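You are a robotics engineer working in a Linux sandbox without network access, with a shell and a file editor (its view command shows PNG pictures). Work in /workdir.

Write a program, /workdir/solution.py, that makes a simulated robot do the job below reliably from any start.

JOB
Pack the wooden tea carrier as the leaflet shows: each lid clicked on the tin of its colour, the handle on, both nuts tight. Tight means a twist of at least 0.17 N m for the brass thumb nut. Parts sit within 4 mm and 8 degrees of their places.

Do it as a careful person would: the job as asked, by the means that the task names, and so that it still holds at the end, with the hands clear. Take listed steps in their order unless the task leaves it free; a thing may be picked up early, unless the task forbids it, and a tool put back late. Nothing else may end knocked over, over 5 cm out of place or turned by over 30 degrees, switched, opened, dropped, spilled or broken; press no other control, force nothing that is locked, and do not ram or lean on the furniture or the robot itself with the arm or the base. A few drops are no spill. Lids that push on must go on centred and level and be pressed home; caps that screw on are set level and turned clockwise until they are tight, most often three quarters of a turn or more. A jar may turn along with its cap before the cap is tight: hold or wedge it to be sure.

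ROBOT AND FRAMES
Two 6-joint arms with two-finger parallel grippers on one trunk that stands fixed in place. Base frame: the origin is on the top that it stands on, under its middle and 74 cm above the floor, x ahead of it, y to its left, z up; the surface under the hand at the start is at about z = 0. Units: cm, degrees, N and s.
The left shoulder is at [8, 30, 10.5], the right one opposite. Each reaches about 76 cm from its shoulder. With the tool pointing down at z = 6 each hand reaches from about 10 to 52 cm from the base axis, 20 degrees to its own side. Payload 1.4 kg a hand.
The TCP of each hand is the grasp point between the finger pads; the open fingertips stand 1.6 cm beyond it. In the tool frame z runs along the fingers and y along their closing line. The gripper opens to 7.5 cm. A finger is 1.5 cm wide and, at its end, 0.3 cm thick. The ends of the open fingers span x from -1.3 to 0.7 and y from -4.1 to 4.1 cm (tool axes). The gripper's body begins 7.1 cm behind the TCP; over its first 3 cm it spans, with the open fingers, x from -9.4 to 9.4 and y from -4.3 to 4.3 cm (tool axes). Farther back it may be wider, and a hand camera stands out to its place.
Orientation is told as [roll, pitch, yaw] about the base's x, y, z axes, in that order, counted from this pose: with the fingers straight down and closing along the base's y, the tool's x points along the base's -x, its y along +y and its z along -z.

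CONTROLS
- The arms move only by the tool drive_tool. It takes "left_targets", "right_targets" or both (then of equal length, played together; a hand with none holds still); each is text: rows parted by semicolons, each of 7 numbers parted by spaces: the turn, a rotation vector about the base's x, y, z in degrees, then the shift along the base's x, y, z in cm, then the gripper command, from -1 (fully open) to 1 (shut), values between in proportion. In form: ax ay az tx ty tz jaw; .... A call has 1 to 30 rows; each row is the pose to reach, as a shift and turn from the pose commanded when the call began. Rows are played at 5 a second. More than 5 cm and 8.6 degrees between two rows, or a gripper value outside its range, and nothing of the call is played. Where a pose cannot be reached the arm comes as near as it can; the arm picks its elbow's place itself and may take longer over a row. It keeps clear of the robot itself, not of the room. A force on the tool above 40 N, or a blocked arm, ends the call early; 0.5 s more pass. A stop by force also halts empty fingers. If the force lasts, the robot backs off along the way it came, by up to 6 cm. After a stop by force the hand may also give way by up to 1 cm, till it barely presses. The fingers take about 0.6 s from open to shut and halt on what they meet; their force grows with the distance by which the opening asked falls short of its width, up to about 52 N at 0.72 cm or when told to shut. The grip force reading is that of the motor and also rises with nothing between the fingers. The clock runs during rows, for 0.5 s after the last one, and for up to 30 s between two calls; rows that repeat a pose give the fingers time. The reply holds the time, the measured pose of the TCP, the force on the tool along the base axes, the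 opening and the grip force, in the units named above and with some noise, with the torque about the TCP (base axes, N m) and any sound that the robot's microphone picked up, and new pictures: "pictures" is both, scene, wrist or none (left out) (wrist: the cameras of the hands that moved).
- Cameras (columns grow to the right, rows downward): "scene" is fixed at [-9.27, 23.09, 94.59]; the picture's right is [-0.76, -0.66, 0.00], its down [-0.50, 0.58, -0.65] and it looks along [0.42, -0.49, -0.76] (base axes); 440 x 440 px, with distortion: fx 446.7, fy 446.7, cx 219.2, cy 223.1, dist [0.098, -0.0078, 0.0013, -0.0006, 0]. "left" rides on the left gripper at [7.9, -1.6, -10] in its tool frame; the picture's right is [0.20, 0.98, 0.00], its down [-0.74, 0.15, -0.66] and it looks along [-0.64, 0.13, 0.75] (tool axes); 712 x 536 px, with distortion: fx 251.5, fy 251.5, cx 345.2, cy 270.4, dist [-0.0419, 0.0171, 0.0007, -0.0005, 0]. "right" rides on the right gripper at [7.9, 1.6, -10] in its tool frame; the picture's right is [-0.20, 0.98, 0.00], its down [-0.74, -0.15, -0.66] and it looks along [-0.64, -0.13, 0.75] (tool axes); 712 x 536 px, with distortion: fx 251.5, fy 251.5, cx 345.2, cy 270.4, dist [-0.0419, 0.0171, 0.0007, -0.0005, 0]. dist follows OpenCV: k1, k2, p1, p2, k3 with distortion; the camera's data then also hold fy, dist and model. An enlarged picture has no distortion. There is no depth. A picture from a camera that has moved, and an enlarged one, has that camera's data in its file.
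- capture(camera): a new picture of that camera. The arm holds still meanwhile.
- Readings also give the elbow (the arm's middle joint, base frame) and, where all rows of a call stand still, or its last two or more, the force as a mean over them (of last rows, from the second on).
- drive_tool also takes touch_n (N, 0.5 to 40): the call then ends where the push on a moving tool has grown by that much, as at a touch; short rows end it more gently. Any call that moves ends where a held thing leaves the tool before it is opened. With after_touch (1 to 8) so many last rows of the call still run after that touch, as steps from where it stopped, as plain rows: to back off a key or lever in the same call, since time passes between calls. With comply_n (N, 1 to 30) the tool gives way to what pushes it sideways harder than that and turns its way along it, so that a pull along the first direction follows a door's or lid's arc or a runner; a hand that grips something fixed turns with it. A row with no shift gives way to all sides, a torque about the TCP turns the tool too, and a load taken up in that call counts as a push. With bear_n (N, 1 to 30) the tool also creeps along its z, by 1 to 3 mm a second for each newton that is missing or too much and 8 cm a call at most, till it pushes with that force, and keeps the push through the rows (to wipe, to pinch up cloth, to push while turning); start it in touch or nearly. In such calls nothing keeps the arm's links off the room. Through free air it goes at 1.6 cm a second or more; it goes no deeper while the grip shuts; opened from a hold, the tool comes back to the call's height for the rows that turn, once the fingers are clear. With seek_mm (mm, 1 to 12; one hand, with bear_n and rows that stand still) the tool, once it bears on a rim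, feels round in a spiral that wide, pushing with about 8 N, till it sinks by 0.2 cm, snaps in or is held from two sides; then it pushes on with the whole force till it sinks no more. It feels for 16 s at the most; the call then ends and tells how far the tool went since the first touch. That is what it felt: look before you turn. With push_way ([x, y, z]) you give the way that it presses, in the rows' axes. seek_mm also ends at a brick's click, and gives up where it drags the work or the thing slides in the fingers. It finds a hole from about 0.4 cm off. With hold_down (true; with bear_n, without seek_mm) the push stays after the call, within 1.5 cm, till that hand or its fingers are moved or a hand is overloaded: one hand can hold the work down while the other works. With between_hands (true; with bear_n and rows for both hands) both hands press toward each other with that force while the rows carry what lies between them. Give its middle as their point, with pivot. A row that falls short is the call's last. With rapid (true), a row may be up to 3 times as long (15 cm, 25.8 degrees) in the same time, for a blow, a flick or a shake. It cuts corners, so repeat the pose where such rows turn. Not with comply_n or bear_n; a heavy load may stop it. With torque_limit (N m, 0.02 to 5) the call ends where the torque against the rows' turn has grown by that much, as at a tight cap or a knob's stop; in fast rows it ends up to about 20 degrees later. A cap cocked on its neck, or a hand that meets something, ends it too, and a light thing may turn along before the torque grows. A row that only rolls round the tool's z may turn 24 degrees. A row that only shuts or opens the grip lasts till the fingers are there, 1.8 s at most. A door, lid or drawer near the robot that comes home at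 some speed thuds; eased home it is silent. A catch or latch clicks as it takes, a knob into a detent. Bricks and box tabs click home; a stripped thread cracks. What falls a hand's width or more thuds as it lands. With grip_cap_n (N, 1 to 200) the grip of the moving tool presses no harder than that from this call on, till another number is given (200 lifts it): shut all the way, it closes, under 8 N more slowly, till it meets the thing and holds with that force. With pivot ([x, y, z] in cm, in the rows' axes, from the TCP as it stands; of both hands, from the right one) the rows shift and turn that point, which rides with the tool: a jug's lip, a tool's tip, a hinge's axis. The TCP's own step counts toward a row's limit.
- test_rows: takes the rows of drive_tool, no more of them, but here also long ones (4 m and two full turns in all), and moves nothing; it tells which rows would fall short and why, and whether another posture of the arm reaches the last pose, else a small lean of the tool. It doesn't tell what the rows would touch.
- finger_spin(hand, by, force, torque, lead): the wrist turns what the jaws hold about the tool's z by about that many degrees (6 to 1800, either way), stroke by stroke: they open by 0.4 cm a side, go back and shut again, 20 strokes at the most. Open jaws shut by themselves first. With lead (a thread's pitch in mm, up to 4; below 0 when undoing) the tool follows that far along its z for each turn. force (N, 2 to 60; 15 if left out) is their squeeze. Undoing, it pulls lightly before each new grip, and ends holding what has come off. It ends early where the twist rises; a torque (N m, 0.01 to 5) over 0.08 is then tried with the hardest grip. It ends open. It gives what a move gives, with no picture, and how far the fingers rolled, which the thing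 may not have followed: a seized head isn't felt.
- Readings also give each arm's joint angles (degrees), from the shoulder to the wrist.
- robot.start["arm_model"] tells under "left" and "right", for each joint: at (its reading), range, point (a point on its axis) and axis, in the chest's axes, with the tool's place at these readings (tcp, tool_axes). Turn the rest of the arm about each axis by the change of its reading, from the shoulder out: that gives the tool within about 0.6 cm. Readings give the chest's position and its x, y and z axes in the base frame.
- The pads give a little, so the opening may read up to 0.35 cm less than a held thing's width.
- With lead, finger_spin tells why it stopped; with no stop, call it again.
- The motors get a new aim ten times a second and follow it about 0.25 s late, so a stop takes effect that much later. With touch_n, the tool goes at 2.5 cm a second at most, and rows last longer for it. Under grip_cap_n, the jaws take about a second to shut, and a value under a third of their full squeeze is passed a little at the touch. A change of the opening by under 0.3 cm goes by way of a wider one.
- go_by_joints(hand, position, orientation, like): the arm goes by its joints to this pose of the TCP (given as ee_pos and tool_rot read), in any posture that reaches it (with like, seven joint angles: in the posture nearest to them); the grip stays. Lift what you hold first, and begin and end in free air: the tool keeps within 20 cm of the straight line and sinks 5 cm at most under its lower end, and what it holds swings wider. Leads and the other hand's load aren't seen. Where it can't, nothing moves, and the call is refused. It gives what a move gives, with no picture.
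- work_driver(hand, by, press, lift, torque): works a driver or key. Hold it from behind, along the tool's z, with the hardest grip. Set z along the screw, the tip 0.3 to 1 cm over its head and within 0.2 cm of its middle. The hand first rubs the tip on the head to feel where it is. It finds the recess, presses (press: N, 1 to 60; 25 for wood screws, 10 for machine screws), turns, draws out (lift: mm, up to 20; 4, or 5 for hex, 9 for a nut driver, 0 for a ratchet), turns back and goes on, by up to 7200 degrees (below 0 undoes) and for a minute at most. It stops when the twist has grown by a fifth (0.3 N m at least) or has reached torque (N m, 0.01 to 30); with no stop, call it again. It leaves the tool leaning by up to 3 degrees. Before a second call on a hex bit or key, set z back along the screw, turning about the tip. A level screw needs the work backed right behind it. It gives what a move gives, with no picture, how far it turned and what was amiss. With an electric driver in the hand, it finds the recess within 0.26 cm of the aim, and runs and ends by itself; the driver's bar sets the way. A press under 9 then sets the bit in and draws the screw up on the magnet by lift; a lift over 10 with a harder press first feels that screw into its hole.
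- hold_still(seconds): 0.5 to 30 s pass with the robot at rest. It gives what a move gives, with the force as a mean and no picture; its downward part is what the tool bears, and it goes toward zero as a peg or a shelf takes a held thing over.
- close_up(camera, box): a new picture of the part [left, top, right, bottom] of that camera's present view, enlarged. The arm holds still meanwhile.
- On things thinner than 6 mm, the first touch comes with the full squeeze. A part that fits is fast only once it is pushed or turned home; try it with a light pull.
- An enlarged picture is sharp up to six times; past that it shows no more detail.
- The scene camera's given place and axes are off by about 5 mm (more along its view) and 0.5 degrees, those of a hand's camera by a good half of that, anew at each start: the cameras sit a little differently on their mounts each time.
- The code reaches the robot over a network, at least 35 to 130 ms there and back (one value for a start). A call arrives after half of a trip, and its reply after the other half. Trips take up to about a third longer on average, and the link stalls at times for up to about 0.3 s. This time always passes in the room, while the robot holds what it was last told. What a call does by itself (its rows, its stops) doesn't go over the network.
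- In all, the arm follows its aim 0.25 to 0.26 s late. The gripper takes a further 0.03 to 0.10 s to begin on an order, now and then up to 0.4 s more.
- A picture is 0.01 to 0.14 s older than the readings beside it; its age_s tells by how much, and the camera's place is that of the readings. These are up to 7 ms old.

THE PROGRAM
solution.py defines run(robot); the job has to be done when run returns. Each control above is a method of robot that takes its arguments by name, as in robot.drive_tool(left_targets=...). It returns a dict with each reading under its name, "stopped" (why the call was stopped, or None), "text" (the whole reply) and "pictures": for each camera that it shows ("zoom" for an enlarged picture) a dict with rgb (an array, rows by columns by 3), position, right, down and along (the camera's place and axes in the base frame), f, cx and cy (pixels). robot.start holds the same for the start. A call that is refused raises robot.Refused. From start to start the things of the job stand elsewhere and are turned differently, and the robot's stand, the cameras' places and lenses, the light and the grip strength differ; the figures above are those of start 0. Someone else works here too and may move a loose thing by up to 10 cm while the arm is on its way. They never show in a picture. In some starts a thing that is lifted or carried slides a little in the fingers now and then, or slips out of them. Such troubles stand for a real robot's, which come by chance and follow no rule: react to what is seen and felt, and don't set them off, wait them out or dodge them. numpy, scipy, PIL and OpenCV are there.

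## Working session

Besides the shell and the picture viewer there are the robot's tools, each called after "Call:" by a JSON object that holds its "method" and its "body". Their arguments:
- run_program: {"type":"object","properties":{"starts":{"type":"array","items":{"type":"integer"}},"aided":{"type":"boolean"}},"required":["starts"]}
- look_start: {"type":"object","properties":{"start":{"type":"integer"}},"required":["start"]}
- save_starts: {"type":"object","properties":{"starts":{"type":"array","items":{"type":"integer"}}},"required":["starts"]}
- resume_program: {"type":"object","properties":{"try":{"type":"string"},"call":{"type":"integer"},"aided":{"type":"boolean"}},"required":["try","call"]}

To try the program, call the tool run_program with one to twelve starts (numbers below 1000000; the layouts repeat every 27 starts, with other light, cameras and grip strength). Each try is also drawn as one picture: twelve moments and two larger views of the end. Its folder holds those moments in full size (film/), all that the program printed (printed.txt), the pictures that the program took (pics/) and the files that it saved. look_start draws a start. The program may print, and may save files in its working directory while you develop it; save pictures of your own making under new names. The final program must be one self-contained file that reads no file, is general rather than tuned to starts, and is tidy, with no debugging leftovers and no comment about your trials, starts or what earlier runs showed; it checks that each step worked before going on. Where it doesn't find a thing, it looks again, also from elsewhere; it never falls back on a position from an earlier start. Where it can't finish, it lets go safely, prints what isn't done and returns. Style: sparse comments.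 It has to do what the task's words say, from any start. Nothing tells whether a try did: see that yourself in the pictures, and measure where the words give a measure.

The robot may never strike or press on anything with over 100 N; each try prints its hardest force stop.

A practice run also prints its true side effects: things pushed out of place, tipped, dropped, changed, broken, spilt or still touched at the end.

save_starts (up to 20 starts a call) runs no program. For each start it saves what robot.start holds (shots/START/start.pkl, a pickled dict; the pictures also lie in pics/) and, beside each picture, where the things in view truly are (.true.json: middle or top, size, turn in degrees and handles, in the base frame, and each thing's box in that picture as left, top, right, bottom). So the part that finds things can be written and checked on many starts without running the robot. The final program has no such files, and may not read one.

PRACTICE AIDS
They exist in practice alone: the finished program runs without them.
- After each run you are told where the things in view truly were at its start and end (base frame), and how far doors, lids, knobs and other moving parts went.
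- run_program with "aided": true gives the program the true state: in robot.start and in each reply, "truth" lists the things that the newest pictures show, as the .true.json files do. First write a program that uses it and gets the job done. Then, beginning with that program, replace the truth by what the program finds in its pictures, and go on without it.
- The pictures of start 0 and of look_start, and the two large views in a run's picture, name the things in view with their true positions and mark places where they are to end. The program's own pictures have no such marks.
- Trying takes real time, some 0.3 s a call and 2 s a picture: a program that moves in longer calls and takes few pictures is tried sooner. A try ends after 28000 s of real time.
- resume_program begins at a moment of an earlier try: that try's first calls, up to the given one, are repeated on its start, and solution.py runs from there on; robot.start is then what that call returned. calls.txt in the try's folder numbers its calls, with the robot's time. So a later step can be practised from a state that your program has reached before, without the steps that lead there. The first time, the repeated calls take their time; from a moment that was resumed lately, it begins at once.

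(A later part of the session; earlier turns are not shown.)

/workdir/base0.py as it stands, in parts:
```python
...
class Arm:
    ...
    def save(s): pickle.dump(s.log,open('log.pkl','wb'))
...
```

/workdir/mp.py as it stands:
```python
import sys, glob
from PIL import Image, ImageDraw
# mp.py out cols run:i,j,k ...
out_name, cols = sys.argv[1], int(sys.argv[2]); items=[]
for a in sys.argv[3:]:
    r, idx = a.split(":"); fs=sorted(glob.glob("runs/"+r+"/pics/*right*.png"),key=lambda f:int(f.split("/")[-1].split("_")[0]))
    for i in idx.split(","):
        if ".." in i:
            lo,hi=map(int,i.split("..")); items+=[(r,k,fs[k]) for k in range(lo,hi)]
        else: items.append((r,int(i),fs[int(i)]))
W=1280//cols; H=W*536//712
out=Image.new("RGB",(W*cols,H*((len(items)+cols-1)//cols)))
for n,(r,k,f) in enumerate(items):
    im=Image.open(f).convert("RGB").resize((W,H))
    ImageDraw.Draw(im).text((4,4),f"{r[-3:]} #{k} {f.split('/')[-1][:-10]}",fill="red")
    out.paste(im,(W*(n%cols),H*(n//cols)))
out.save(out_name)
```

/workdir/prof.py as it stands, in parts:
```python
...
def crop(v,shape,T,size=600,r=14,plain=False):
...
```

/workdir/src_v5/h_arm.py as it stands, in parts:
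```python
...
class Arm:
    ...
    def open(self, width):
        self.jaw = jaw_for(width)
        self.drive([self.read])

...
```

Call:
{"method": "run_program", "body": {"starts": [297,298,299,300,301,302,303,304,305,306,307,321]}}

```text
start 297: the program ran to its end; ended at 1329 s after 712 calls; force stops 0; side effects: none; picture: runs/043_start297/film.png
truly, at the start (base frame, cm): wooden tea carrier middle [24.1, -17.6, 6.5], turned -80.0 degrees; tea glass middle [38.8, -13.7, 3.8], turned 112.0 degrees; tea glass middle [43.0, -44.1, 3.8], turned 52.0 degrees; tea glass middle [49.3, -15.2, 3.8], turned 141.0 degrees; tea glass middle [58.2, -3.4, 3.8], turned -168.0 degrees; tea glass middle [56.0, -35.2, 3.8], turned -30.0 degrees; tea glass middle [50.9, -22.6, 3.8], turned 91.0 degrees; red tin middle [4.6, -48.9, 2.9], turned 157.0 degrees; blue tin middle [34.2, -41.1, 2.9], turned -118.0 degrees; green tin middle [43.0, -55.1, 2.9], turned 9.0 degrees; yellow tin middle [26.1, -40.0, 2.9], turned -103.0 degrees; tea infuser middle [58.7, -42.4, 3.9], turned -76.0 degrees; wooden handle bar middle [49.8, 3.0, 0.7], turned 179.0 degrees; red lid middle [39.7, -62.8, 0.6], turned 103.0 degrees; blue lid middle [26.8, -48.7, 0.6], turned -91.0 degrees; green lid middle [51.5, -50.6, 0.6], turned 109.0 degrees
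truly, at the end (base frame, cm): wooden tea carrier middle [24.1, -17.8, 6.5], turned -80.0 degrees; tea glass middle [20.0, -18.4, 4.6], turned 99.0 degrees; tea glass middle [19.0, -12.3, 4.6], turned 137.0 degrees; tea glass middle [17.8, -6.2, 4.6], turned -29.0 degrees; tea glass middle [26.1, -4.7, 4.6], turned -122.0 degrees; tea glass middle [27.0, -10.9, 4.6], turned 115.0 degrees; tea glass middle [28.2, -17.1, 4.6], turned 154.0 degrees; red tin middle [21.0, -24.6, 3.7], turned -6.0 degrees; blue tin middle [29.2, -23.2, 3.7], turned 4.0 degrees; green tin middle [22.2, -30.8, 3.7], turned 11.0 degrees; yellow tin middle [30.2, -29.3, 3.7], turned -93.0 degrees; tea infuser middle [23.5, -14.7, 4.7], turned 52.0 degrees; wooden handle bar middle [24.0, -17.7, 11.4], turned -81.0 degrees; red lid middle [21.0, -24.6, 6.4], turned -165.0 degrees; blue lid middle [29.2, -23.2, 6.4], turned 53.0 degrees; green lid middle [22.2, -30.8, 6.4], turned 142.0 degrees
the glass isn't where it was
a nut is tight at 0.46 N m
a nut is tight at 0.42 N m
the carrier is packed

start 298: the program ran to its end; ended at 1348 s after 743 calls; force stops 0; side effects: none; picture: runs/043_start298/film.png
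truly, at the start (base frame, cm): wooden tea carrier middle [23.9, -30.5, 6.5], turned -96.0 degrees; tea glass middle [38.1, -4.3, 3.8], turned -114.0 degrees; tea glass middle [41.4, -22.3, 3.8], turned -61.0 degrees; tea glass middle [48.9, -18.2, 3.8], turned 0.0 degrees; tea glass middle [52.7, -35.4, 3.8], turned 115.0 degrees; tea glass middle [39.3, -32.4, 3.8], turned -13.0 degrees; tea glass middle [48.7, -26.8, 3.8], turned -87.0 degrees; red tin middle [45.4, -67.8, 2.9], turned -84.0 degrees; blue tin middle [5.3, -46.9, 2.9], turned -114.0 degrees; green tin middle [36.7, -69.9, 2.9], turned 96.0 degrees; yellow tin middle [43.5, -54.1, 2.9], turned -85.0 degrees; tea infuser middle [52.2, -55.1, 3.9], turned -21.0 degrees; wooden handle bar middle [33.5, -10.0, 0.7], turned 0.0 degrees; red lid middle [34.5, -52.1, 0.6], turned -78.0 degrees; blue lid middle [58.1, -62.5, 0.6], turned -49.0 degrees; green lid middle [15.0, -67.3, 0.6], turned 128.0 degrees
truly, at the end (base frame, cm): wooden tea carrier middle [24.2, -30.5, 6.5], turned -96.0 degrees; tea glass middle [21.7, -17.7, 4.6], turned -53.0 degrees; tea glass middle [20.9, -23.9, 4.6], turned -60.0 degrees; tea glass middle [29.1, -24.8, 4.6], turned 24.0 degrees; tea glass middle [29.8, -18.6, 4.6], turned 72.0 degrees; tea glass middle [20.2, -30.0, 4.6], turned -5.0 degrees; tea glass middle [28.3, -30.9, 4.6], turned -64.0 degrees; red tin middle [19.5, -36.3, 3.7], turned 15.0 degrees; blue tin middle [27.6, -37.2, 3.7], turned 90.0 degrees; green tin middle [18.9, -42.3, 3.7], turned -53.0 degrees; yellow tin middle [27.0, -43.2, 3.7], turned -159.0 degrees; tea infuser middle [24.5, -27.4, 4.7], turned -6.0 degrees; wooden handle bar middle [24.3, -30.6, 11.4], turned 84.0 degrees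; red lid middle [19.5, -36.3, 6.4], turned -100.0 degrees; blue lid middle [27.6, -37.2, 6.4], turned 95.0 degrees; green lid middle [18.9, -42.3, 6.4], turned 105.0 degrees
a nut is tight at 0.40 N m
a nut is tight at 0.38 N m
the carrier is packed

start 299: the program ran to its end; ended at 1448 s after 766 calls; force stops 0; side effects: none; picture: runs/043_start299/film.png
truly, at the start (base frame, cm): wooden tea carrier middle [29.0, -30.5, 6.5], turned -90.0 degrees; tea glass middle [47.3, -27.5, 3.8], turned -167.0 degrees; tea glass middle [58.3, -26.2, 3.8], turned -85.0 degrees; tea glass middle [46.7, -37.5, 3.8], turned -101.0 degrees; tea glass middle [42.9, -19.5, 3.8], turned 81.0 degrees; tea glass middle [54.5, -43.5, 3.8], turned 37.0 degrees; tea glass middle [55.4, -12.3, 3.8], turned 80.0 degrees; red tin middle [36.2, -70.0, 2.9], turned -135.0 degrees; blue tin middle [14.2, -47.4, 2.9], turned -105.0 degrees; green tin middle [24.7, -51.3, 2.9], turned 35.0 degrees; yellow tin middle [33.0, -51.8, 2.9], turned -9.0 degrees; tea infuser middle [56.5, -35.5, 3.9], turned 162.0 degrees; wooden handle bar middle [18.7, -11.0, 0.7], turned 179.0 degrees; red lid middle [42.4, -52.8, 0.6], turned -9.0 degrees; blue lid middle [49.8, -69.7, 0.6], turned -30.0 degrees; green lid middle [9.9, -59.6, 0.6], turned -125.0 degrees
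truly, at the end (base frame, cm): wooden tea carrier middle [29.1, -30.7, 6.5], turned -90.0 degrees; tea glass middle [25.2, -18.2, 4.6], turned -2.0 degrees; tea glass middle [33.3, -24.5, 4.6], turned -139.0 degrees; tea glass middle [25.1, -24.4, 4.6], turned -117.0 degrees; tea glass middle [25.0, -30.7, 4.6], turned 66.0 degrees; tea glass middle [33.3, -30.8, 4.6], turned 28.0 degrees; tea glass middle [33.3, -18.4, 4.6], turned 61.0 degrees; red tin middle [24.9, -36.8, 3.7], turned -98.0 degrees; blue tin middle [33.1, -37.0, 3.7], turned 44.0 degrees; green tin middle [25.0, -43.0, 3.7], turned -34.0 degrees; yellow tin middle [33.2, -43.2, 3.7], turned 20.0 degrees; tea infuser middle [29.1, -27.5, 4.7], turned 139.0 degrees; wooden handle bar middle [29.2, -30.8, 11.4], turned -91.0 degrees; red lid middle [24.9, -36.8, 6.4], turned 4.0 degrees; blue lid middle [33.1, -37.0, 6.4], turned 104.0 degrees; green lid middle [25.0, -43.0, 6.4], turned -141.0 degrees
the glass isn't where it was
a nut is tight at 0.43 N m
a nut is tight at 0.42 N m
the carrier is packed

start 300: the program ran to its end; ended at 1427 s after 769 calls; force stops 0; side effects: none; picture: runs/043_start300/film.png
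truly, at the start (base frame, cm): wooden tea carrier middle [27.1, -30.5, 6.5], turned -90.0 degrees; tea glass middle [40.4, -23.9, 3.8], turned -28.0 degrees; tea glass middle [35.9, -4.0, 3.8], turned 79.0 degrees; tea glass middle [39.4, -33.7, 3.8], turned 16.0 degrees; tea glass middle [54.9, -18.3, 3.8], turned 76.0 degrees; tea glass middle [49.2, -35.7, 3.8], turned -39.0 degrees; tea glass middle [51.1, -10.5, 3.8], turned 53.0 degrees; red tin middle [54.9, -58.4, 2.9], turned -145.0 degrees; blue tin middle [17.4, -55.1, 2.9], turned -117.0 degrees; green tin middle [29.6, -58.0, 2.9], turned 44.0 degrees; yellow tin middle [28.4, -67.1, 2.9], turned 59.0 degrees; tea infuser middle [50.8, -46.1, 3.9], turned 94.0 degrees; wooden handle bar middle [33.9, -10.9, 0.7], turned -4.0 degrees; red lid middle [38.3, -56.4, 0.6], turned -122.0 degrees; blue lid middle [51.0, -67.9, 0.6], turned 115.0 degrees; green lid middle [58.8, -47.4, 0.6], turned -165.0 degrees
truly, at the end (base frame, cm): wooden tea carrier middle [27.1, -30.5, 6.5], turned -91.0 degrees; tea glass middle [23.2, -24.2, 4.6], turned 9.0 degrees; tea glass middle [23.1, -17.9, 4.6], turned 117.0 degrees; tea glass middle [23.1, -30.4, 4.6], turned 30.0 degrees; tea glass middle [31.4, -18.1, 4.6], turned 114.0 degrees; tea glass middle [31.3, -30.7, 4.6], turned -152.0 degrees; tea glass middle [31.3, -24.5, 4.6], turned -31.0 degrees; red tin middle [22.9, -36.7, 3.7], turned -85.0 degrees; blue tin middle [31.1, -36.7, 3.7], turned 33.0 degrees; green tin middle [22.8, -42.9, 3.7], turned 49.0 degrees; yellow tin middle [31.0, -43.0, 3.7], turned 5.0 degrees; tea infuser middle [27.1, -27.4, 4.7], turned 64.0 degrees; wooden handle bar middle [27.1, -30.4, 11.4], turned 89.0 degrees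; red lid middle [22.9, -36.7, 6.4], turned -100.0 degrees; blue lid middle [31.1, -36.7, 6.4], turned -74.0 degrees; green lid middle [22.8, -42.9, 6.4], turned 74.0 degrees
a nut is tight at 0.41 N m
a nut is tight at 0.38 N m
the carrier is packed

start 301: the program ran to its end; ended at 1326 s after 752 calls; force stops 0; side effects: none; picture: runs/043_start301/film.png
truly, at the start (base frame, cm): wooden tea carrier middle [22.5, -35.9, 6.5], turned -93.0 degrees; tea glass middle [50.5, -11.3, 3.8], turned 171.0 degrees; tea glass middle [38.6, -27.1, 3.8], turned 84.0 degrees; tea glass middle [42.9, -52.8, 3.8], turned -10.0 degrees; tea glass middle [42.7, -39.9, 3.8], turned 83.0 degrees; tea glass middle [53.0, -54.2, 3.8], turned 73.0 degrees; tea glass middle [50.4, -71.8, 3.8], turned 40.0 degrees; red tin middle [13.2, -69.3, 2.9], turned -123.0 degrees; blue tin middle [-0.9, -57.7, 2.9], turned 19.0 degrees; green tin middle [4.7, -49.1, 2.9], turned 164.0 degrees; yellow tin middle [16.2, -57.1, 2.9], turned -53.0 degrees; tea infuser middle [49.4, -24.8, 3.9], turned -28.0 degrees; wooden handle bar middle [30.8, -13.7, 0.7], turned -171.0 degrees; red lid middle [41.1, -64.0, 0.6], turned 74.0 degrees; blue lid middle [33.6, -82.2, 0.6], turned -58.0 degrees; green lid middle [36.3, -73.5, 0.6], turned 29.0 degrees
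truly, at the end (base frame, cm): wooden tea carrier middle [23.7, -36.1, 6.5], turned -97.0 degrees; tea glass middle [28.6, -30.4, 4.6], turned 37.0 degrees; tea glass middle [20.4, -29.4, 4.6], turned 123.0 degrees; tea glass middle [21.0, -23.4, 4.6], turned 81.0 degrees; tea glass middle [19.6, -35.5, 4.6], turned 9.0 degrees; tea glass middle [27.8, -36.6, 4.6], turned 14.0 degrees; tea glass middle [29.2, -24.3, 4.6], turned 89.0 degrees; red tin middle [18.8, -41.6, 3.7], turned -100.0 degrees; blue tin middle [27.0, -42.7, 3.7], turned -152.0 degrees; green tin middle [18.2, -47.8, 3.7], turned 174.0 degrees; yellow tin middle [26.3, -48.8, 3.7], turned -37.0 degrees; tea infuser middle [24.0, -32.9, 4.7], turned -72.0 degrees; wooden handle bar middle [23.7, -36.0, 11.4], turned 83.0 degrees; red lid middle [18.8, -41.6, 6.4], turned 60.0 degrees; blue lid middle [27.0, -42.7, 6.4], turned 124.0 degrees; green lid middle [18.2, -47.8, 6.4], turned -143.0 degrees
the glass isn't where it was
a nut is tight at 0.38 N m
a nut is tight at 0.41 N m
the carrier is packed

start 302: the program ran to its end; ended at 1489 s after 828 calls; force stops 0; side effects: none; picture: runs/043_start302/film.png
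truly, at the start (base frame, cm): wooden tea carrier middle [22.1, -31.4, 6.5], turned 92.0 degrees; tea glass middle [58.0, -31.8, 3.8], turned 149.0 degrees; tea glass middle [22.5, -54.8, 3.8], turned -7.0 degrees; tea glass middle [48.3, -28.4, 3.8], turned -55.0 degrees; tea glass middle [29.6, -4.4, 3.8], turned -87.0 degrees; tea glass middle [46.2, -46.0, 3.8], turned -79.0 degrees; tea glass middle [46.4, -37.3, 3.8], turned -54.0 degrees; red tin middle [58.3, -53.1, 2.9], turned 73.0 degrees; blue tin middle [35.7, -29.4, 2.9], turned -148.0 degrees; green tin middle [31.5, -74.0, 2.9], turned -101.0 degrees; yellow tin middle [9.2, -52.7, 2.9], turned 53.0 degrees; tea infuser middle [48.0, -73.5, 3.9], turned 60.0 degrees; wooden handle bar middle [38.8, -11.0, 0.7], turned -5.0 degrees; red lid middle [46.7, -56.0, 0.6], turned 160.0 degrees; blue lid middle [23.9, -65.3, 0.6], turned 166.0 degrees; green lid middle [38.8, -45.3, 0.6], turned 179.0 degrees
truly, at the end (base frame, cm): wooden tea carrier middle [24.0, -31.6, 6.5], turned 85.0 degrees; tea glass middle [27.0, -44.4, 4.6], turned 91.0 degrees; tea glass middle [19.8, -31.3, 4.6], turned 33.0 degrees; tea glass middle [28.0, -32.0, 4.6], turned 7.0 degrees; tea glass middle [19.3, -37.5, 4.6], turned 171.0 degrees; tea glass middle [27.6, -38.3, 4.6], turned -151.0 degrees; tea glass middle [19.0, -43.7, 4.6], turned -164.0 degrees; red tin middle [28.6, -25.8, 3.7], turned 38.0 degrees; blue tin middle [20.3, -25.2, 3.7], turned 118.0 degrees; green tin middle [29.0, -19.7, 3.7], turned -119.0 degrees; yellow tin middle [20.8, -19.0, 3.7], turned -142.0 degrees; tea infuser middle [23.6, -34.8, 4.7], turned 180.0 degrees; wooden handle bar middle [23.9, -31.7, 11.4], turned -95.0 degrees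; red lid middle [28.6, -25.8, 6.4], turned 28.0 degrees; blue lid middle [20.3, -25.2, 6.4], turned -87.0 degrees; green lid middle [29.0, -19.7, 6.4], turned -72.0 degrees
the infuser isn't where it was
the yellow lid has swung in the fingers
a nut is tight at 0.48 N m
a nut is tight at 0.39 N m
the carrier is packed

start 303: the program ran to its end; ended at 1383 s after 715 calls; force stops 0; side effects: none; picture: runs/043_start303/film.png
truly, at the start (base frame, cm): wooden tea carrier middle [24.9, -28.9, 6.5], turned -74.0 degrees; tea glass middle [49.4, -13.4, 3.8], turned 125.0 degrees; tea glass middle [64.1, -13.0, 3.8], turned 56.0 degrees; tea glass middle [45.5, -34.7, 3.8], turned 67.0 degrees; tea glass middle [55.4, -34.4, 3.8], turned 61.0 degrees; tea glass middle [52.8, -24.9, 3.8], turned -154.0 degrees; tea glass middle [32.7, -51.7, 3.8], turned 2.0 degrees; red tin middle [47.0, -62.8, 2.9], turned -63.0 degrees; blue tin middle [14.7, -52.9, 2.9], turned -10.0 degrees; green tin middle [32.8, -63.6, 2.9], turned -82.0 degrees; yellow tin middle [24.9, -53.6, 2.9], turned -56.0 degrees; tea infuser middle [39.7, -62.3, 3.9], turned 161.0 degrees; wooden handle bar middle [43.3, -4.9, 0.7], turned 2.0 degrees; red lid middle [54.7, -46.0, 0.6], turned 24.0 degrees; blue lid middle [42.3, -53.9, 0.6], turned -66.0 degrees; green lid middle [54.9, -63.4, 0.6], turned -95.0 degrees
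truly, at the end (base frame, cm): wooden tea carrier middle [25.1, -29.1, 6.5], turned -76.0 degrees; tea glass middle [18.1, -18.0, 4.6], turned -131.0 degrees; tea glass middle [26.0, -16.1, 4.6], turned 138.0 degrees; tea glass middle [21.1, -30.2, 4.6], turned 28.0 degrees; tea glass middle [29.2, -28.2, 4.6], turned -1.0 degrees; tea glass middle [27.6, -22.1, 4.6], turned -155.0 degrees; tea glass middle [19.7, -24.0, 4.6], turned 98.0 degrees; red tin middle [22.6, -36.0, 3.7], turned -63.0 degrees; blue tin middle [30.6, -34.1, 3.7], turned 170.0 degrees; green tin middle [24.2, -42.1, 3.7], turned -162.0 degrees; yellow tin middle [32.2, -40.0, 3.7], turned -42.0 degrees; tea infuser middle [24.3, -26.0, 4.7], turned 71.0 degrees; wooden handle bar middle [25.1, -29.0, 11.4], turned -75.0 degrees; red lid middle [22.6, -36.0, 6.4], turned -7.0 degrees; blue lid middle [30.6, -34.1, 6.4], turned 47.0 degrees; green lid middle [24.2, -42.1, 6.4], turned -134.0 degrees
a nut is tight at 0.41 N m
a nut is tight at 0.40 N m
the carrier is packed

start 304: the program ran to its end; ended at 1378 s after 724 calls; force stops 0; side effects: none; picture: runs/043_start304/film.png
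truly, at the start (base frame, cm): wooden tea carrier middle [26.9, -28.8, 6.5], turned -88.0 degrees; tea glass middle [38.0, -57.2, 3.8], turned -92.0 degrees; tea glass middle [48.4, -19.0, 3.8], turned 63.0 degrees; tea glass middle [39.9, -27.6, 3.8], turned 165.0 degrees; tea glass middle [29.3, -3.7, 3.8], turned 73.0 degrees; tea glass middle [47.8, -27.8, 3.8], turned 2.0 degrees; tea glass middle [56.4, -30.2, 3.8], turned 59.0 degrees; red tin middle [21.0, -60.9, 2.9], turned 92.0 degrees; blue tin middle [9.2, -57.7, 2.9], turned 174.0 degrees; green tin middle [47.5, -36.0, 2.9], turned 21.0 degrees; yellow tin middle [27.5, -68.8, 2.9], turned 32.0 degrees; tea infuser middle [52.3, -9.8, 3.9], turned 159.0 degrees; wooden handle bar middle [32.8, -9.6, 0.7], turned -1.0 degrees; red lid middle [28.9, -55.2, 0.6], turned -168.0 degrees; blue lid middle [53.2, -49.0, 0.6], turned 72.0 degrees; green lid middle [54.1, -68.1, 0.6], turned 128.0 degrees
truly, at the end (base frame, cm): wooden tea carrier middle [26.8, -28.9, 6.5], turned -88.0 degrees; tea glass middle [31.0, -28.7, 4.6], turned -45.0 degrees; tea glass middle [30.7, -22.7, 4.6], turned -8.0 degrees; tea glass middle [22.9, -29.0, 4.6], turned -178.0 degrees; tea glass middle [22.6, -22.8, 4.6], turned 75.0 degrees; tea glass middle [22.2, -16.5, 4.6], turned 109.0 degrees; tea glass middle [30.4, -16.3, 4.6], turned -112.0 degrees; red tin middle [22.9, -35.1, 3.7], turned -109.0 degrees; blue tin middle [31.1, -34.9, 3.7], turned -12.0 degrees; green tin middle [23.1, -41.4, 3.7], turned -54.0 degrees; yellow tin middle [31.4, -41.2, 3.7], turned -18.0 degrees; tea infuser middle [26.7, -25.7, 4.7], turned -4.0 degrees; wooden handle bar middle [26.9, -28.8, 11.4], turned -88.0 degrees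; red lid middle [22.9, -35.1, 6.4], turned -135.0 degrees; blue lid middle [31.1, -34.9, 6.4], turned -76.0 degrees; green lid middle [23.1, -41.4, 6.4], turned 70.0 degrees
the glass isn't where it was
a nut is tight at 0.51 N m
a nut is tight at 0.49 N m
the carrier is packed

start 305: the program ran to its end; ended at 1479 s after 809 calls; force stops 0; side effects: none; picture: runs/043_start305/film.png
truly, at the start (base frame, cm): wooden tea carrier middle [22.0, -22.3, 6.5], turned -90.0 degrees; tea glass middle [41.4, -7.2, 3.8], turned -79.0 degrees; tea glass middle [38.2, -24.0, 3.8], turned 4.0 degrees; tea glass middle [43.6, -31.6, 3.8], turned -105.0 degrees; tea glass middle [55.0, -5.7, 3.8], turned -128.0 degrees; tea glass middle [44.2, -16.3, 3.8], turned -89.0 degrees; tea glass middle [52.7, -19.2, 3.8], turned -152.0 degrees; red tin middle [9.8, -46.7, 2.9], turned -161.0 degrees; blue tin middle [43.4, -43.3, 2.9], turned 112.0 degrees; green tin middle [35.1, -57.6, 2.9], turned 86.0 degrees; yellow tin middle [45.2, -52.8, 2.9], turned 170.0 degrees; tea infuser middle [32.5, -25.0, 3.9], turned -178.0 degrees; wooden handle bar middle [33.2, -0.4, 0.7], turned -6.0 degrees; red lid middle [48.9, -61.5, 0.6], turned -28.0 degrees; blue lid middle [35.3, -37.2, 0.6], turned -7.0 degrees; green lid middle [11.1, -58.6, 0.6], turned -57.0 degrees
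truly, at the end (base frame, cm): wooden tea carrier middle [23.7, -22.1, 6.5], turned -85.0 degrees; tea glass middle [18.6, -10.2, 4.6], turned -7.0 degrees; tea glass middle [19.6, -22.4, 4.6], turned 20.0 degrees; tea glass middle [19.2, -16.1, 4.6], turned 50.0 degrees; tea glass middle [26.9, -9.5, 4.6], turned 1.0 degrees; tea glass middle [27.8, -21.8, 4.6], turned -93.0 degrees; tea glass middle [27.4, -15.7, 4.6], turned -119.0 degrees; red tin middle [20.3, -28.7, 3.7], turned 24.0 degrees; blue tin middle [28.4, -28.0, 3.7], turned -152.0 degrees; green tin middle [20.6, -34.7, 3.7], turned 38.0 degrees; yellow tin middle [28.9, -34.0, 3.7], turned 122.0 degrees; tea infuser middle [23.4, -18.9, 4.7], turned 148.0 degrees; wooden handle bar middle [23.8, -22.1, 11.4], turned 95.0 degrees; red lid middle [20.3, -28.7, 6.4], turned -60.0 degrees; blue lid middle [28.4, -28.0, 6.4], turned 115.0 degrees; green lid middle [20.6, -34.7, 6.4], turned -60.0 degrees
the glass isn't where it was
the glass has swung in the fingers
the glass isn't where it was
a nut is tight at 0.39 N m
a nut is tight at 0.45 N m
the carrier is packed

start 306: the program ran to its end; ended at 1332 s after 721 calls; force stops 0; side effects: none; picture: runs/043_start306/film.png
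truly, at the start (base frame, cm): wooden tea carrier middle [29.0, -30.5, 6.5], turned -90.0 degrees; tea glass middle [45.3, -19.0, 3.8], turned -156.0 degrees; tea glass middle [46.3, -26.6, 3.8], turned -13.0 degrees; tea glass middle [36.6, -54.9, 3.8], turned 161.0 degrees; tea glass middle [44.5, -34.3, 3.8], turned 53.0 degrees; tea glass middle [25.4, -9.4, 3.8], turned 29.0 degrees; tea glass middle [47.8, -55.9, 3.8], turned 110.0 degrees; red tin middle [53.5, -40.3, 2.9], turned 164.0 degrees; blue tin middle [15.1, -47.4, 2.9], turned -115.0 degrees; green tin middle [27.1, -63.3, 2.9], turned -145.0 degrees; yellow tin middle [11.1, -60.3, 2.9], turned 78.0 degrees; tea infuser middle [58.7, -28.5, 3.9], turned -179.0 degrees; wooden handle bar middle [49.3, -8.3, 0.7], turned -7.0 degrees; red lid middle [51.3, -48.1, 0.6], turned 179.0 degrees; blue lid middle [49.6, -71.8, 0.6], turned -45.0 degrees; green lid middle [25.4, -54.2, 0.6], turned 47.0 degrees
truly, at the end (base frame, cm): wooden tea carrier middle [29.0, -30.6, 6.5], turned -90.0 degrees; tea glass middle [33.1, -24.5, 4.6], turned 121.0 degrees; tea glass middle [33.0, -30.7, 4.6], turned 17.0 degrees; tea glass middle [25.1, -18.0, 4.6], turned -64.0 degrees; tea glass middle [25.1, -24.3, 4.6], turned 166.0 degrees; tea glass middle [25.0, -30.6, 4.6], turned -8.0 degrees; tea glass middle [33.3, -18.2, 4.6], turned 88.0 degrees; red tin middle [24.9, -36.8, 3.7], turned 103.0 degrees; blue tin middle [33.1, -36.7, 3.7], turned 27.0 degrees; green tin middle [24.9, -42.8, 3.7], turned 177.0 degrees; yellow tin middle [33.0, -42.9, 3.7], turned 108.0 degrees; tea infuser middle [29.0, -27.4, 4.7], turned 167.0 degrees; wooden handle bar middle [29.1, -30.6, 11.4], turned 90.0 degrees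; red lid middle [24.9, -36.8, 6.4], turned 142.0 degrees; blue lid middle [33.1, -36.7, 6.4], turned 127.0 degrees; green lid middle [24.9, -42.8, 6.4], turned -13.0 degrees
a nut is tight at 0.37 N m
a nut is tight at 0.37 N m
the carrier is packed

start 307: the program ran to its end; ended at 1414 s after 741 calls; force stops 0; side effects: none; picture: runs/043_start307/film.png
truly, at the start (base frame, cm): wooden tea carrier middle [24.2, -20.4, 6.5], turned -97.0 degrees; tea glass middle [58.6, 2.2, 3.8], turned 154.0 degrees; tea glass middle [40.6, -13.4, 3.8], turned -167.0 degrees; tea glass middle [57.0, -43.7, 3.8], turned 95.0 degrees; tea glass middle [51.3, -3.2, 3.8], turned 82.0 degrees; tea glass middle [47.8, -33.2, 3.8], turned 102.0 degrees; tea glass middle [50.1, -17.7, 3.8], turned -84.0 degrees; red tin middle [54.2, -58.3, 2.9], turned -70.0 degrees; blue tin middle [21.9, -47.8, 2.9], turned -78.0 degrees; green tin middle [30.4, -50.2, 2.9], turned 116.0 degrees; yellow tin middle [46.5, -50.5, 2.9], turned 148.0 degrees; tea infuser middle [31.2, -57.5, 3.9], turned -139.0 degrees; wooden handle bar middle [33.5, 0.0, 0.7], turned 0.0 degrees; red lid middle [47.4, -40.8, 0.6], turned -20.0 degrees; blue lid middle [19.9, -62.4, 0.6], turned -91.0 degrees; green lid middle [54.0, -25.3, 0.6], turned -77.0 degrees
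truly, at the end (base frame, cm): wooden tea carrier middle [24.4, -20.6, 6.5], turned -97.0 degrees; tea glass middle [29.8, -8.8, 4.6], turned -130.0 degrees; tea glass middle [20.3, -20.1, 4.6], turned 157.0 degrees; tea glass middle [29.2, -15.0, 4.6], turned 51.0 degrees; tea glass middle [21.7, -7.8, 4.6], turned 174.0 degrees; tea glass middle [21.1, -14.0, 4.6], turned 156.0 degrees; tea glass middle [28.4, -21.1, 4.6], turned 142.0 degrees; red tin middle [19.6, -26.4, 3.7], turned 22.0 degrees; blue tin middle [27.9, -27.3, 3.7], turned 59.0 degrees; green tin middle [19.0, -32.5, 3.7], turned -167.0 degrees; yellow tin middle [27.1, -33.3, 3.7], turned -180.0 degrees; tea infuser middle [24.7, -17.5, 4.7], turned -122.0 degrees; wooden handle bar middle [24.5, -20.7, 11.4], turned 84.0 degrees; red lid middle [19.6, -26.4, 6.4], turned 78.0 degrees; blue lid middle [27.9, -27.3, 6.4], turned -6.0 degrees; green lid middle [19.0, -32.5, 6.4], turned -105.0 degrees
a nut is tight at 0.37 N m
a nut is tight at 0.37 N m
the carrier is packed

start 321: the program ran to its end; ended at 1280 s after 726 calls; force stops 0; side effects: none; picture: runs/043_start321/film.png
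truly, at the start (base frame, cm): wooden tea carrier middle [22.8, -35.0, 6.5], turned -90.0 degrees; tea glass middle [50.9, -9.5, 3.8], turned -153.0 degrees; tea glass middle [35.5, -27.4, 3.8], turned 165.0 degrees; tea glass middle [51.0, -34.1, 3.8], turned -21.0 degrees; tea glass middle [47.9, -26.4, 3.8], turned -11.0 degrees; tea glass middle [48.3, -49.9, 3.8], turned 101.0 degrees; tea glass middle [51.1, -42.2, 3.8], turned 74.0 degrees; red tin middle [6.5, -55.2, 2.9], turned -89.0 degrees; blue tin middle [23.7, -58.1, 2.9], turned 178.0 degrees; green tin middle [38.4, -59.1, 2.9], turned -132.0 degrees; yellow tin middle [11.7, -73.2, 2.9], turned -99.0 degrees; tea infuser middle [42.4, -43.7, 3.9], turned 56.0 degrees; wooden handle bar middle [31.4, -15.2, 0.7], turned -2.0 degrees; red lid middle [38.5, -35.6, 0.6], turned 35.0 degrees; blue lid middle [43.6, -71.1, 0.6], turned 71.0 degrees; green lid middle [27.8, -75.8, 0.6], turned -83.0 degrees
truly, at the end (base frame, cm): wooden tea carrier middle [23.1, -35.3, 6.5], turned -91.0 degrees; tea glass middle [27.2, -23.1, 4.6], turned 11.0 degrees; tea glass middle [19.1, -29.1, 4.6], turned -151.0 degrees; tea glass middle [19.2, -23.0, 4.6], turned -14.0 degrees; tea glass middle [19.0, -35.2, 4.6], turned -148.0 degrees; tea glass middle [27.2, -35.4, 4.6], turned -177.0 degrees; tea glass middle [27.2, -29.2, 4.6], turned -145.0 degrees; red tin middle [18.9, -41.5, 3.7], turned -54.0 degrees; blue tin middle [27.2, -41.6, 3.7], turned -32.0 degrees; green tin middle [18.8, -47.7, 3.7], turned -127.0 degrees; yellow tin middle [27.0, -47.6, 3.7], turned -122.0 degrees; tea infuser middle [23.1, -32.1, 4.7], turned 78.0 degrees; wooden handle bar middle [23.1, -35.3, 11.4], turned -91.0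 degrees; red lid middle [18.9, -41.5, 6.4], turned 34.0 degrees; blue lid middle [27.2, -41.6, 6.4], turned 3.0 degrees; green lid middle [18.8, -47.7, 6.4], turned -8.0 degrees
the glass isn't where it was
a nut is tight at 0.42 N m
a nut is tight at 0.37 N m
the carrier is packed
```

```bash
cd /workdir; ls runs/043_start297/film; python3 - <<'EOF'
from PIL import Image
import glob
im=Image.open('runs/043_start297/film.png'); print(im.size)
print([ (f.split('/')[-1],Image.open(f).size) for f in sorted(glob.glob('runs/043_start297/film/*'))][-3:])
EOF
cat lastpics.py; python3 lastpics.py runs/043_*
```

```text
00_0s.png
01_47s.png
02_99s.png
03_145s.png
04_203s.png
05_295s.png
06_462s.png
07_645s.png
08_800s.png
09_946s.png
10_1173s.png
11_1329s.png
(1280, 1000)
[('09_946s.png', (640, 400)), ('10_1173s.png', (640, 400)), ('11_1329s.png', (640, 400))]
import sys, glob
from PIL import Image, ImageDraw
runs=sys.argv[1:]
W,H=640,400
out=Image.new("RGB",(W*2,H*((len(runs)+1)//2)))
for i,r in enumerate(runs):
    f=sorted(glob.glob(r+"/pics/*right*.png"))[-1]
    im=Image.open(f).convert("RGB").crop((36,0,676,400))
    ImageDraw.Draw(im).text((4,4),r[-3:]+" "+f.split("/")[-1],fill="white")
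    out.paste(im,(W*(i%2),H*(i//2)))
out.save("v/a.png")
```

View /workdir/v/a.png

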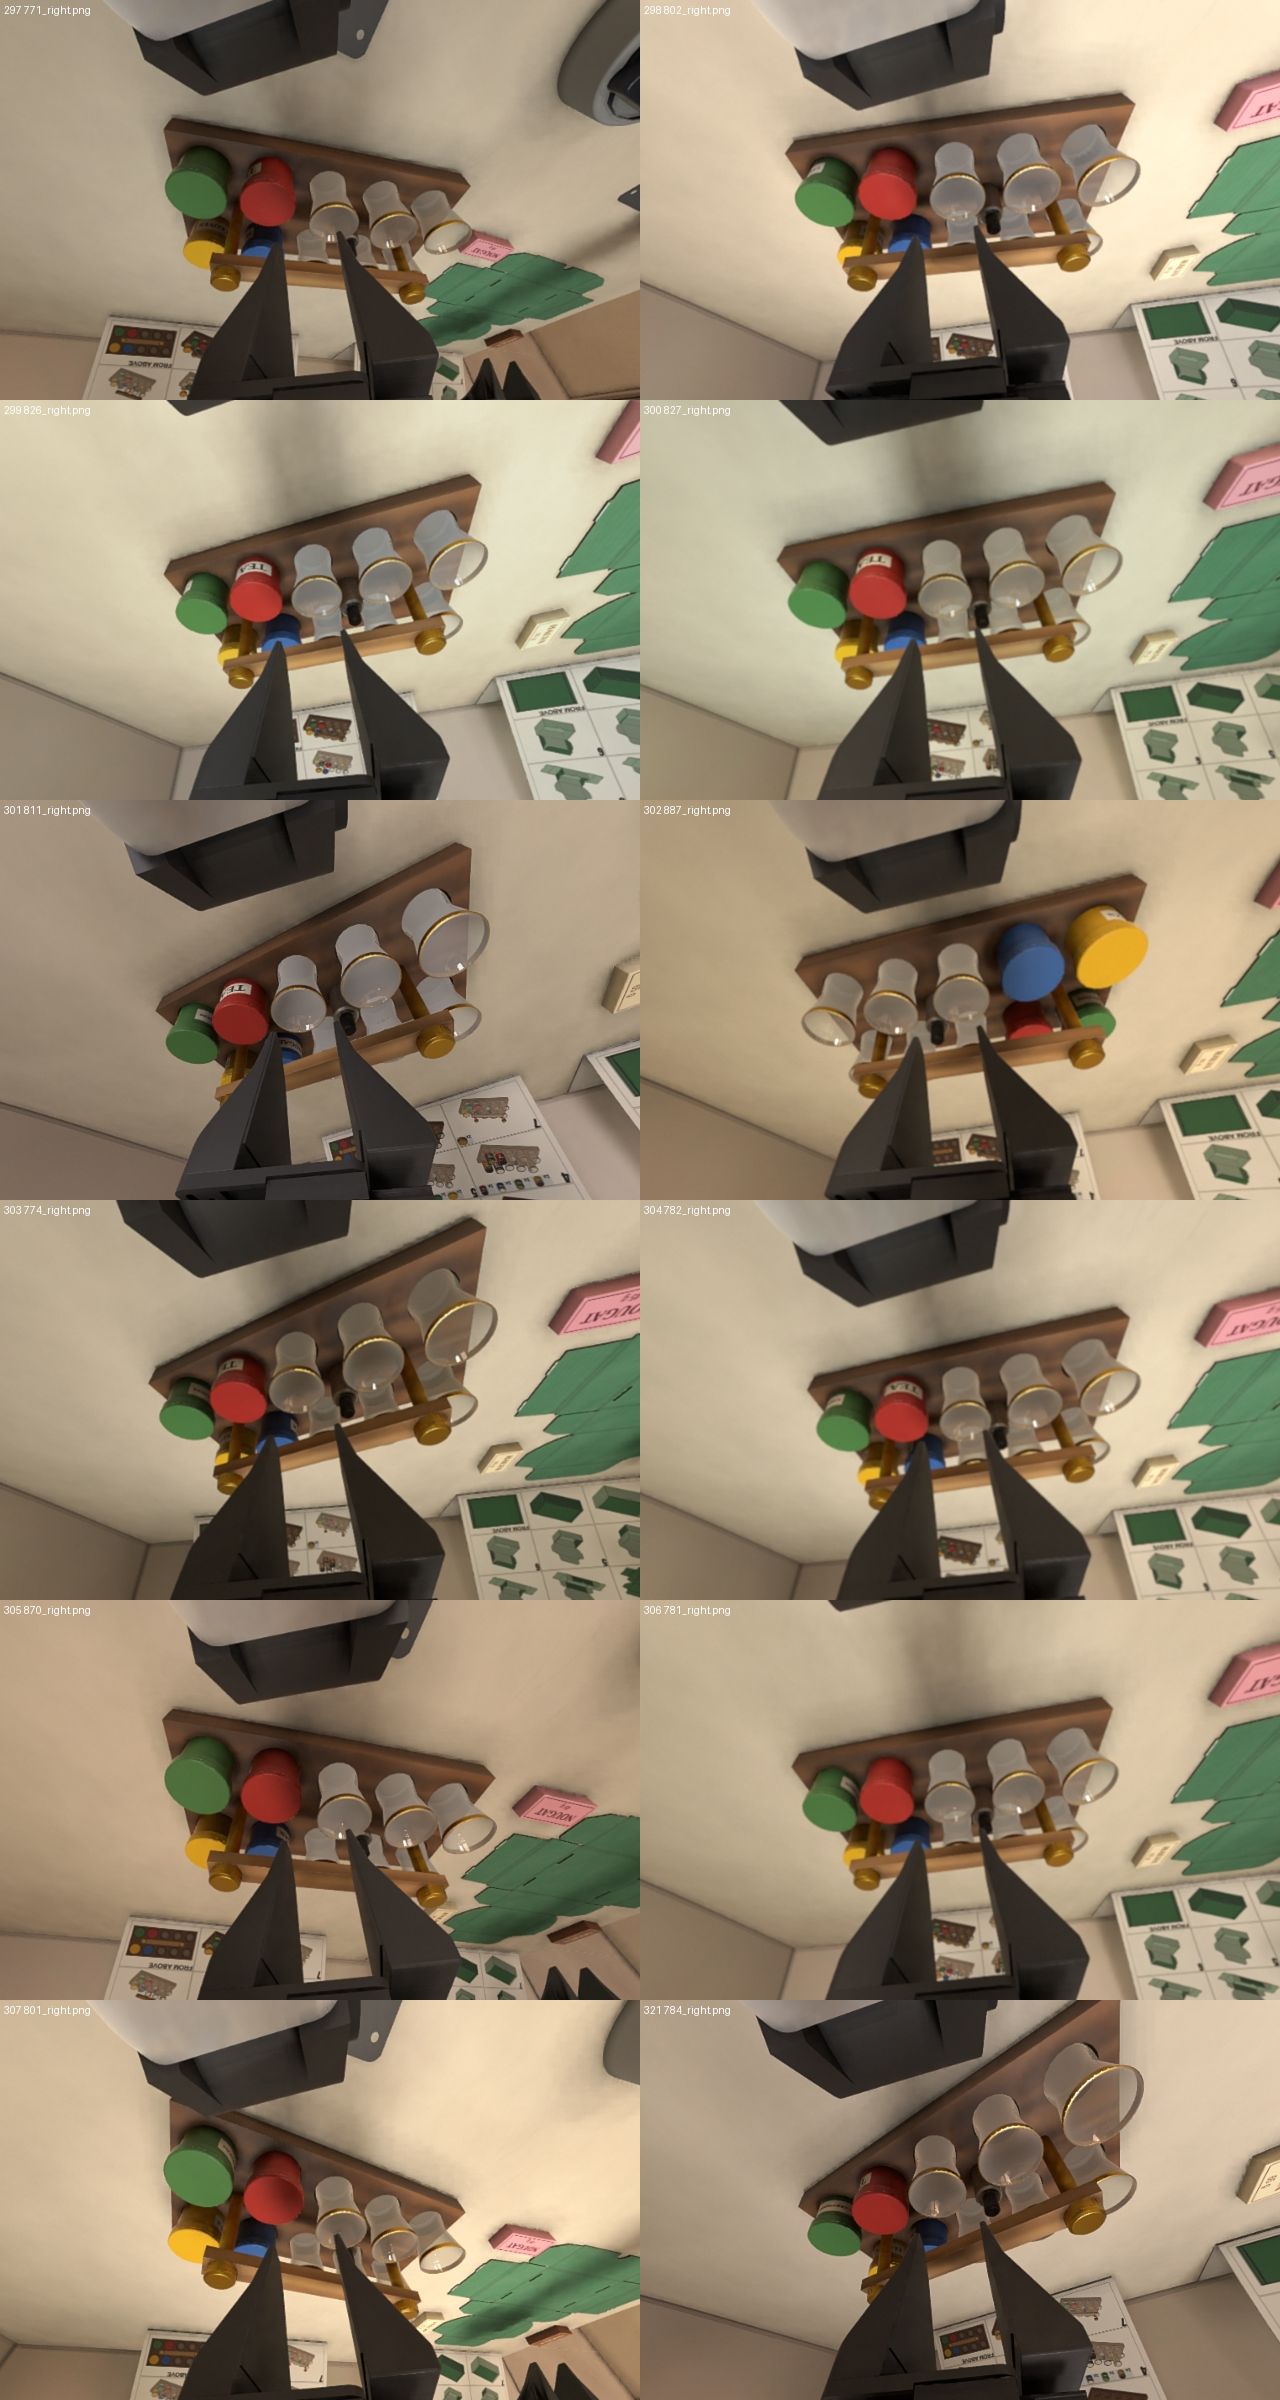

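```bash
cd /workdir; python3 - <<'EOF'
import glob,re
from PIL import Image, ImageDraw
items=[]
for s in (297,299,301,302,304,305,321):
    r=f'runs/043_start{s}'
    calls=[l.split()[-1] for l in open(r+'/calls.txt') if l.strip()]
    calls=[c for c in calls if c!='test_rows']
    seq=''.join('c' if c=='capture' else 'd' for c in calls)
    fs=sorted(glob.glob(r+'/pics/*right*.png'),key=lambda f:int(f.split('/')[-1].split('_')[0]))
    hits=[seq[:m.start()].count('c')+1 for m in re.finditer('c+d{1,3}cdcdc',seq)]
    cc=[seq[:m.start()].count('c')+1 for m in re.finditer('cc',seq)]
    print(s,len(fs),hits,cc)
out=Image.new('RGB',(1280,800))
for k,s in enumerate((301,321)):
    out.paste(Image.open(f'runs/043_start{s}/film.png').crop((0,600,1280,1000)),(0,400*k))
out.save('v/b.png')
EOF
```

```text
297 155 [1, 5, 9, 21, 25, 33, 39, 45, 51, 57, 67, 79, 86, 92, 122] [24]
299 175 [1, 5, 9, 13, 28, 34, 40, 46, 53, 59, 63, 75, 81, 87, 94, 100, 111, 135, 156] [62]
301 158 [1, 5, 9, 13, 22, 28, 34, 40, 46, 54, 67, 73, 79, 86, 92, 103, 124] [54]
302 166 [1, 5, 9, 13, 22, 31, 37, 43, 49, 55, 61, 67, 73, 79, 89, 95, 133] [22]
304 157 [1, 5, 9, 13, 24, 30, 36, 48, 52, 60, 66, 72, 78, 84, 90, 124] [51]
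305 172 [1, 5, 9, 13, 30, 34, 42, 48, 54, 60, 67, 80, 89, 95, 101, 107, 113, 139] [33, 80]
321 149 [1, 5, 9, 13, 24, 30, 34, 54, 60, 66, 72, 78, 84, 90, 116] [33]
```

View /workdir/v/b.png

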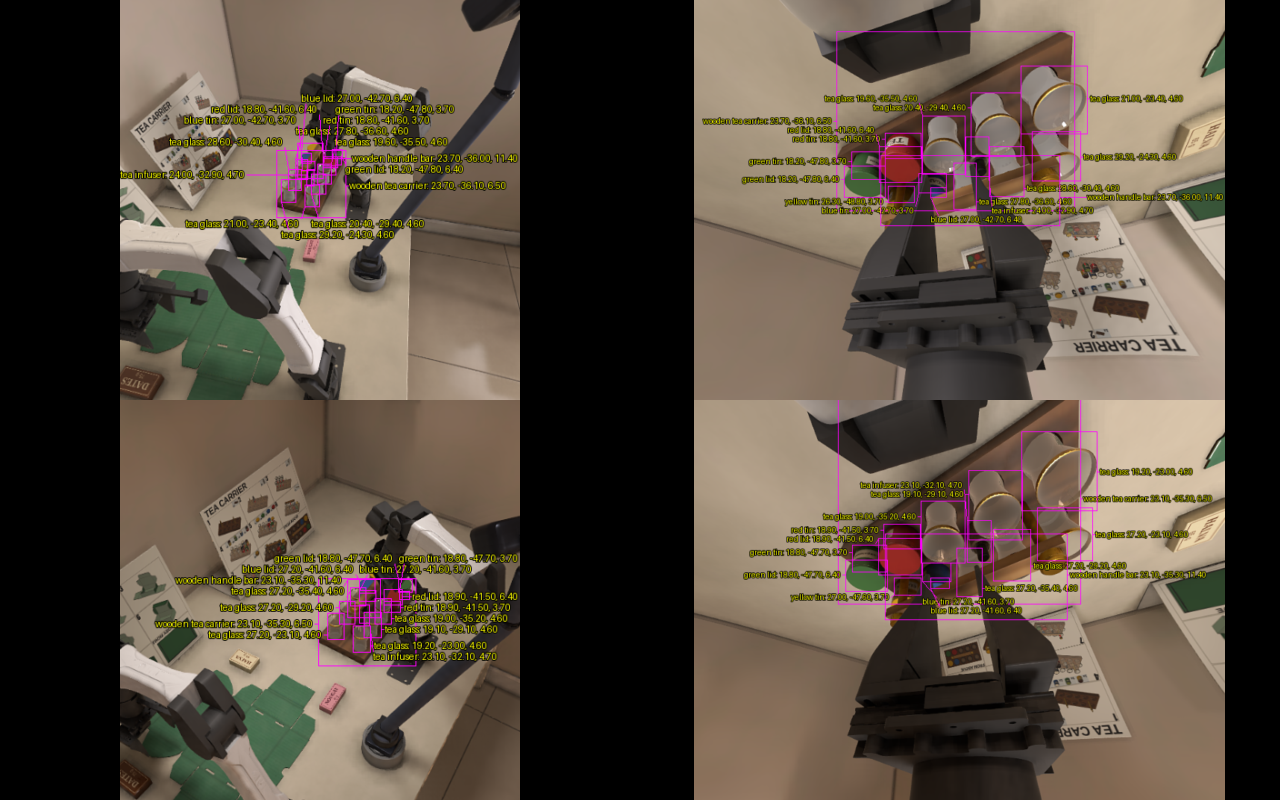

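```bash
cd /workdir; python3 mp.py v/a.png 4 043_start297:24,27 043_start299:62,65 043_start301:54,57 043_start302:22,25 043_start304:51,54 043_start305:33,36,80,83 043_start321:33,36; python3 mp.py v/b.png 3 043_start301:-2,-10,-18 043_start321:-2,-10,-18
```

```text
(no output)
```

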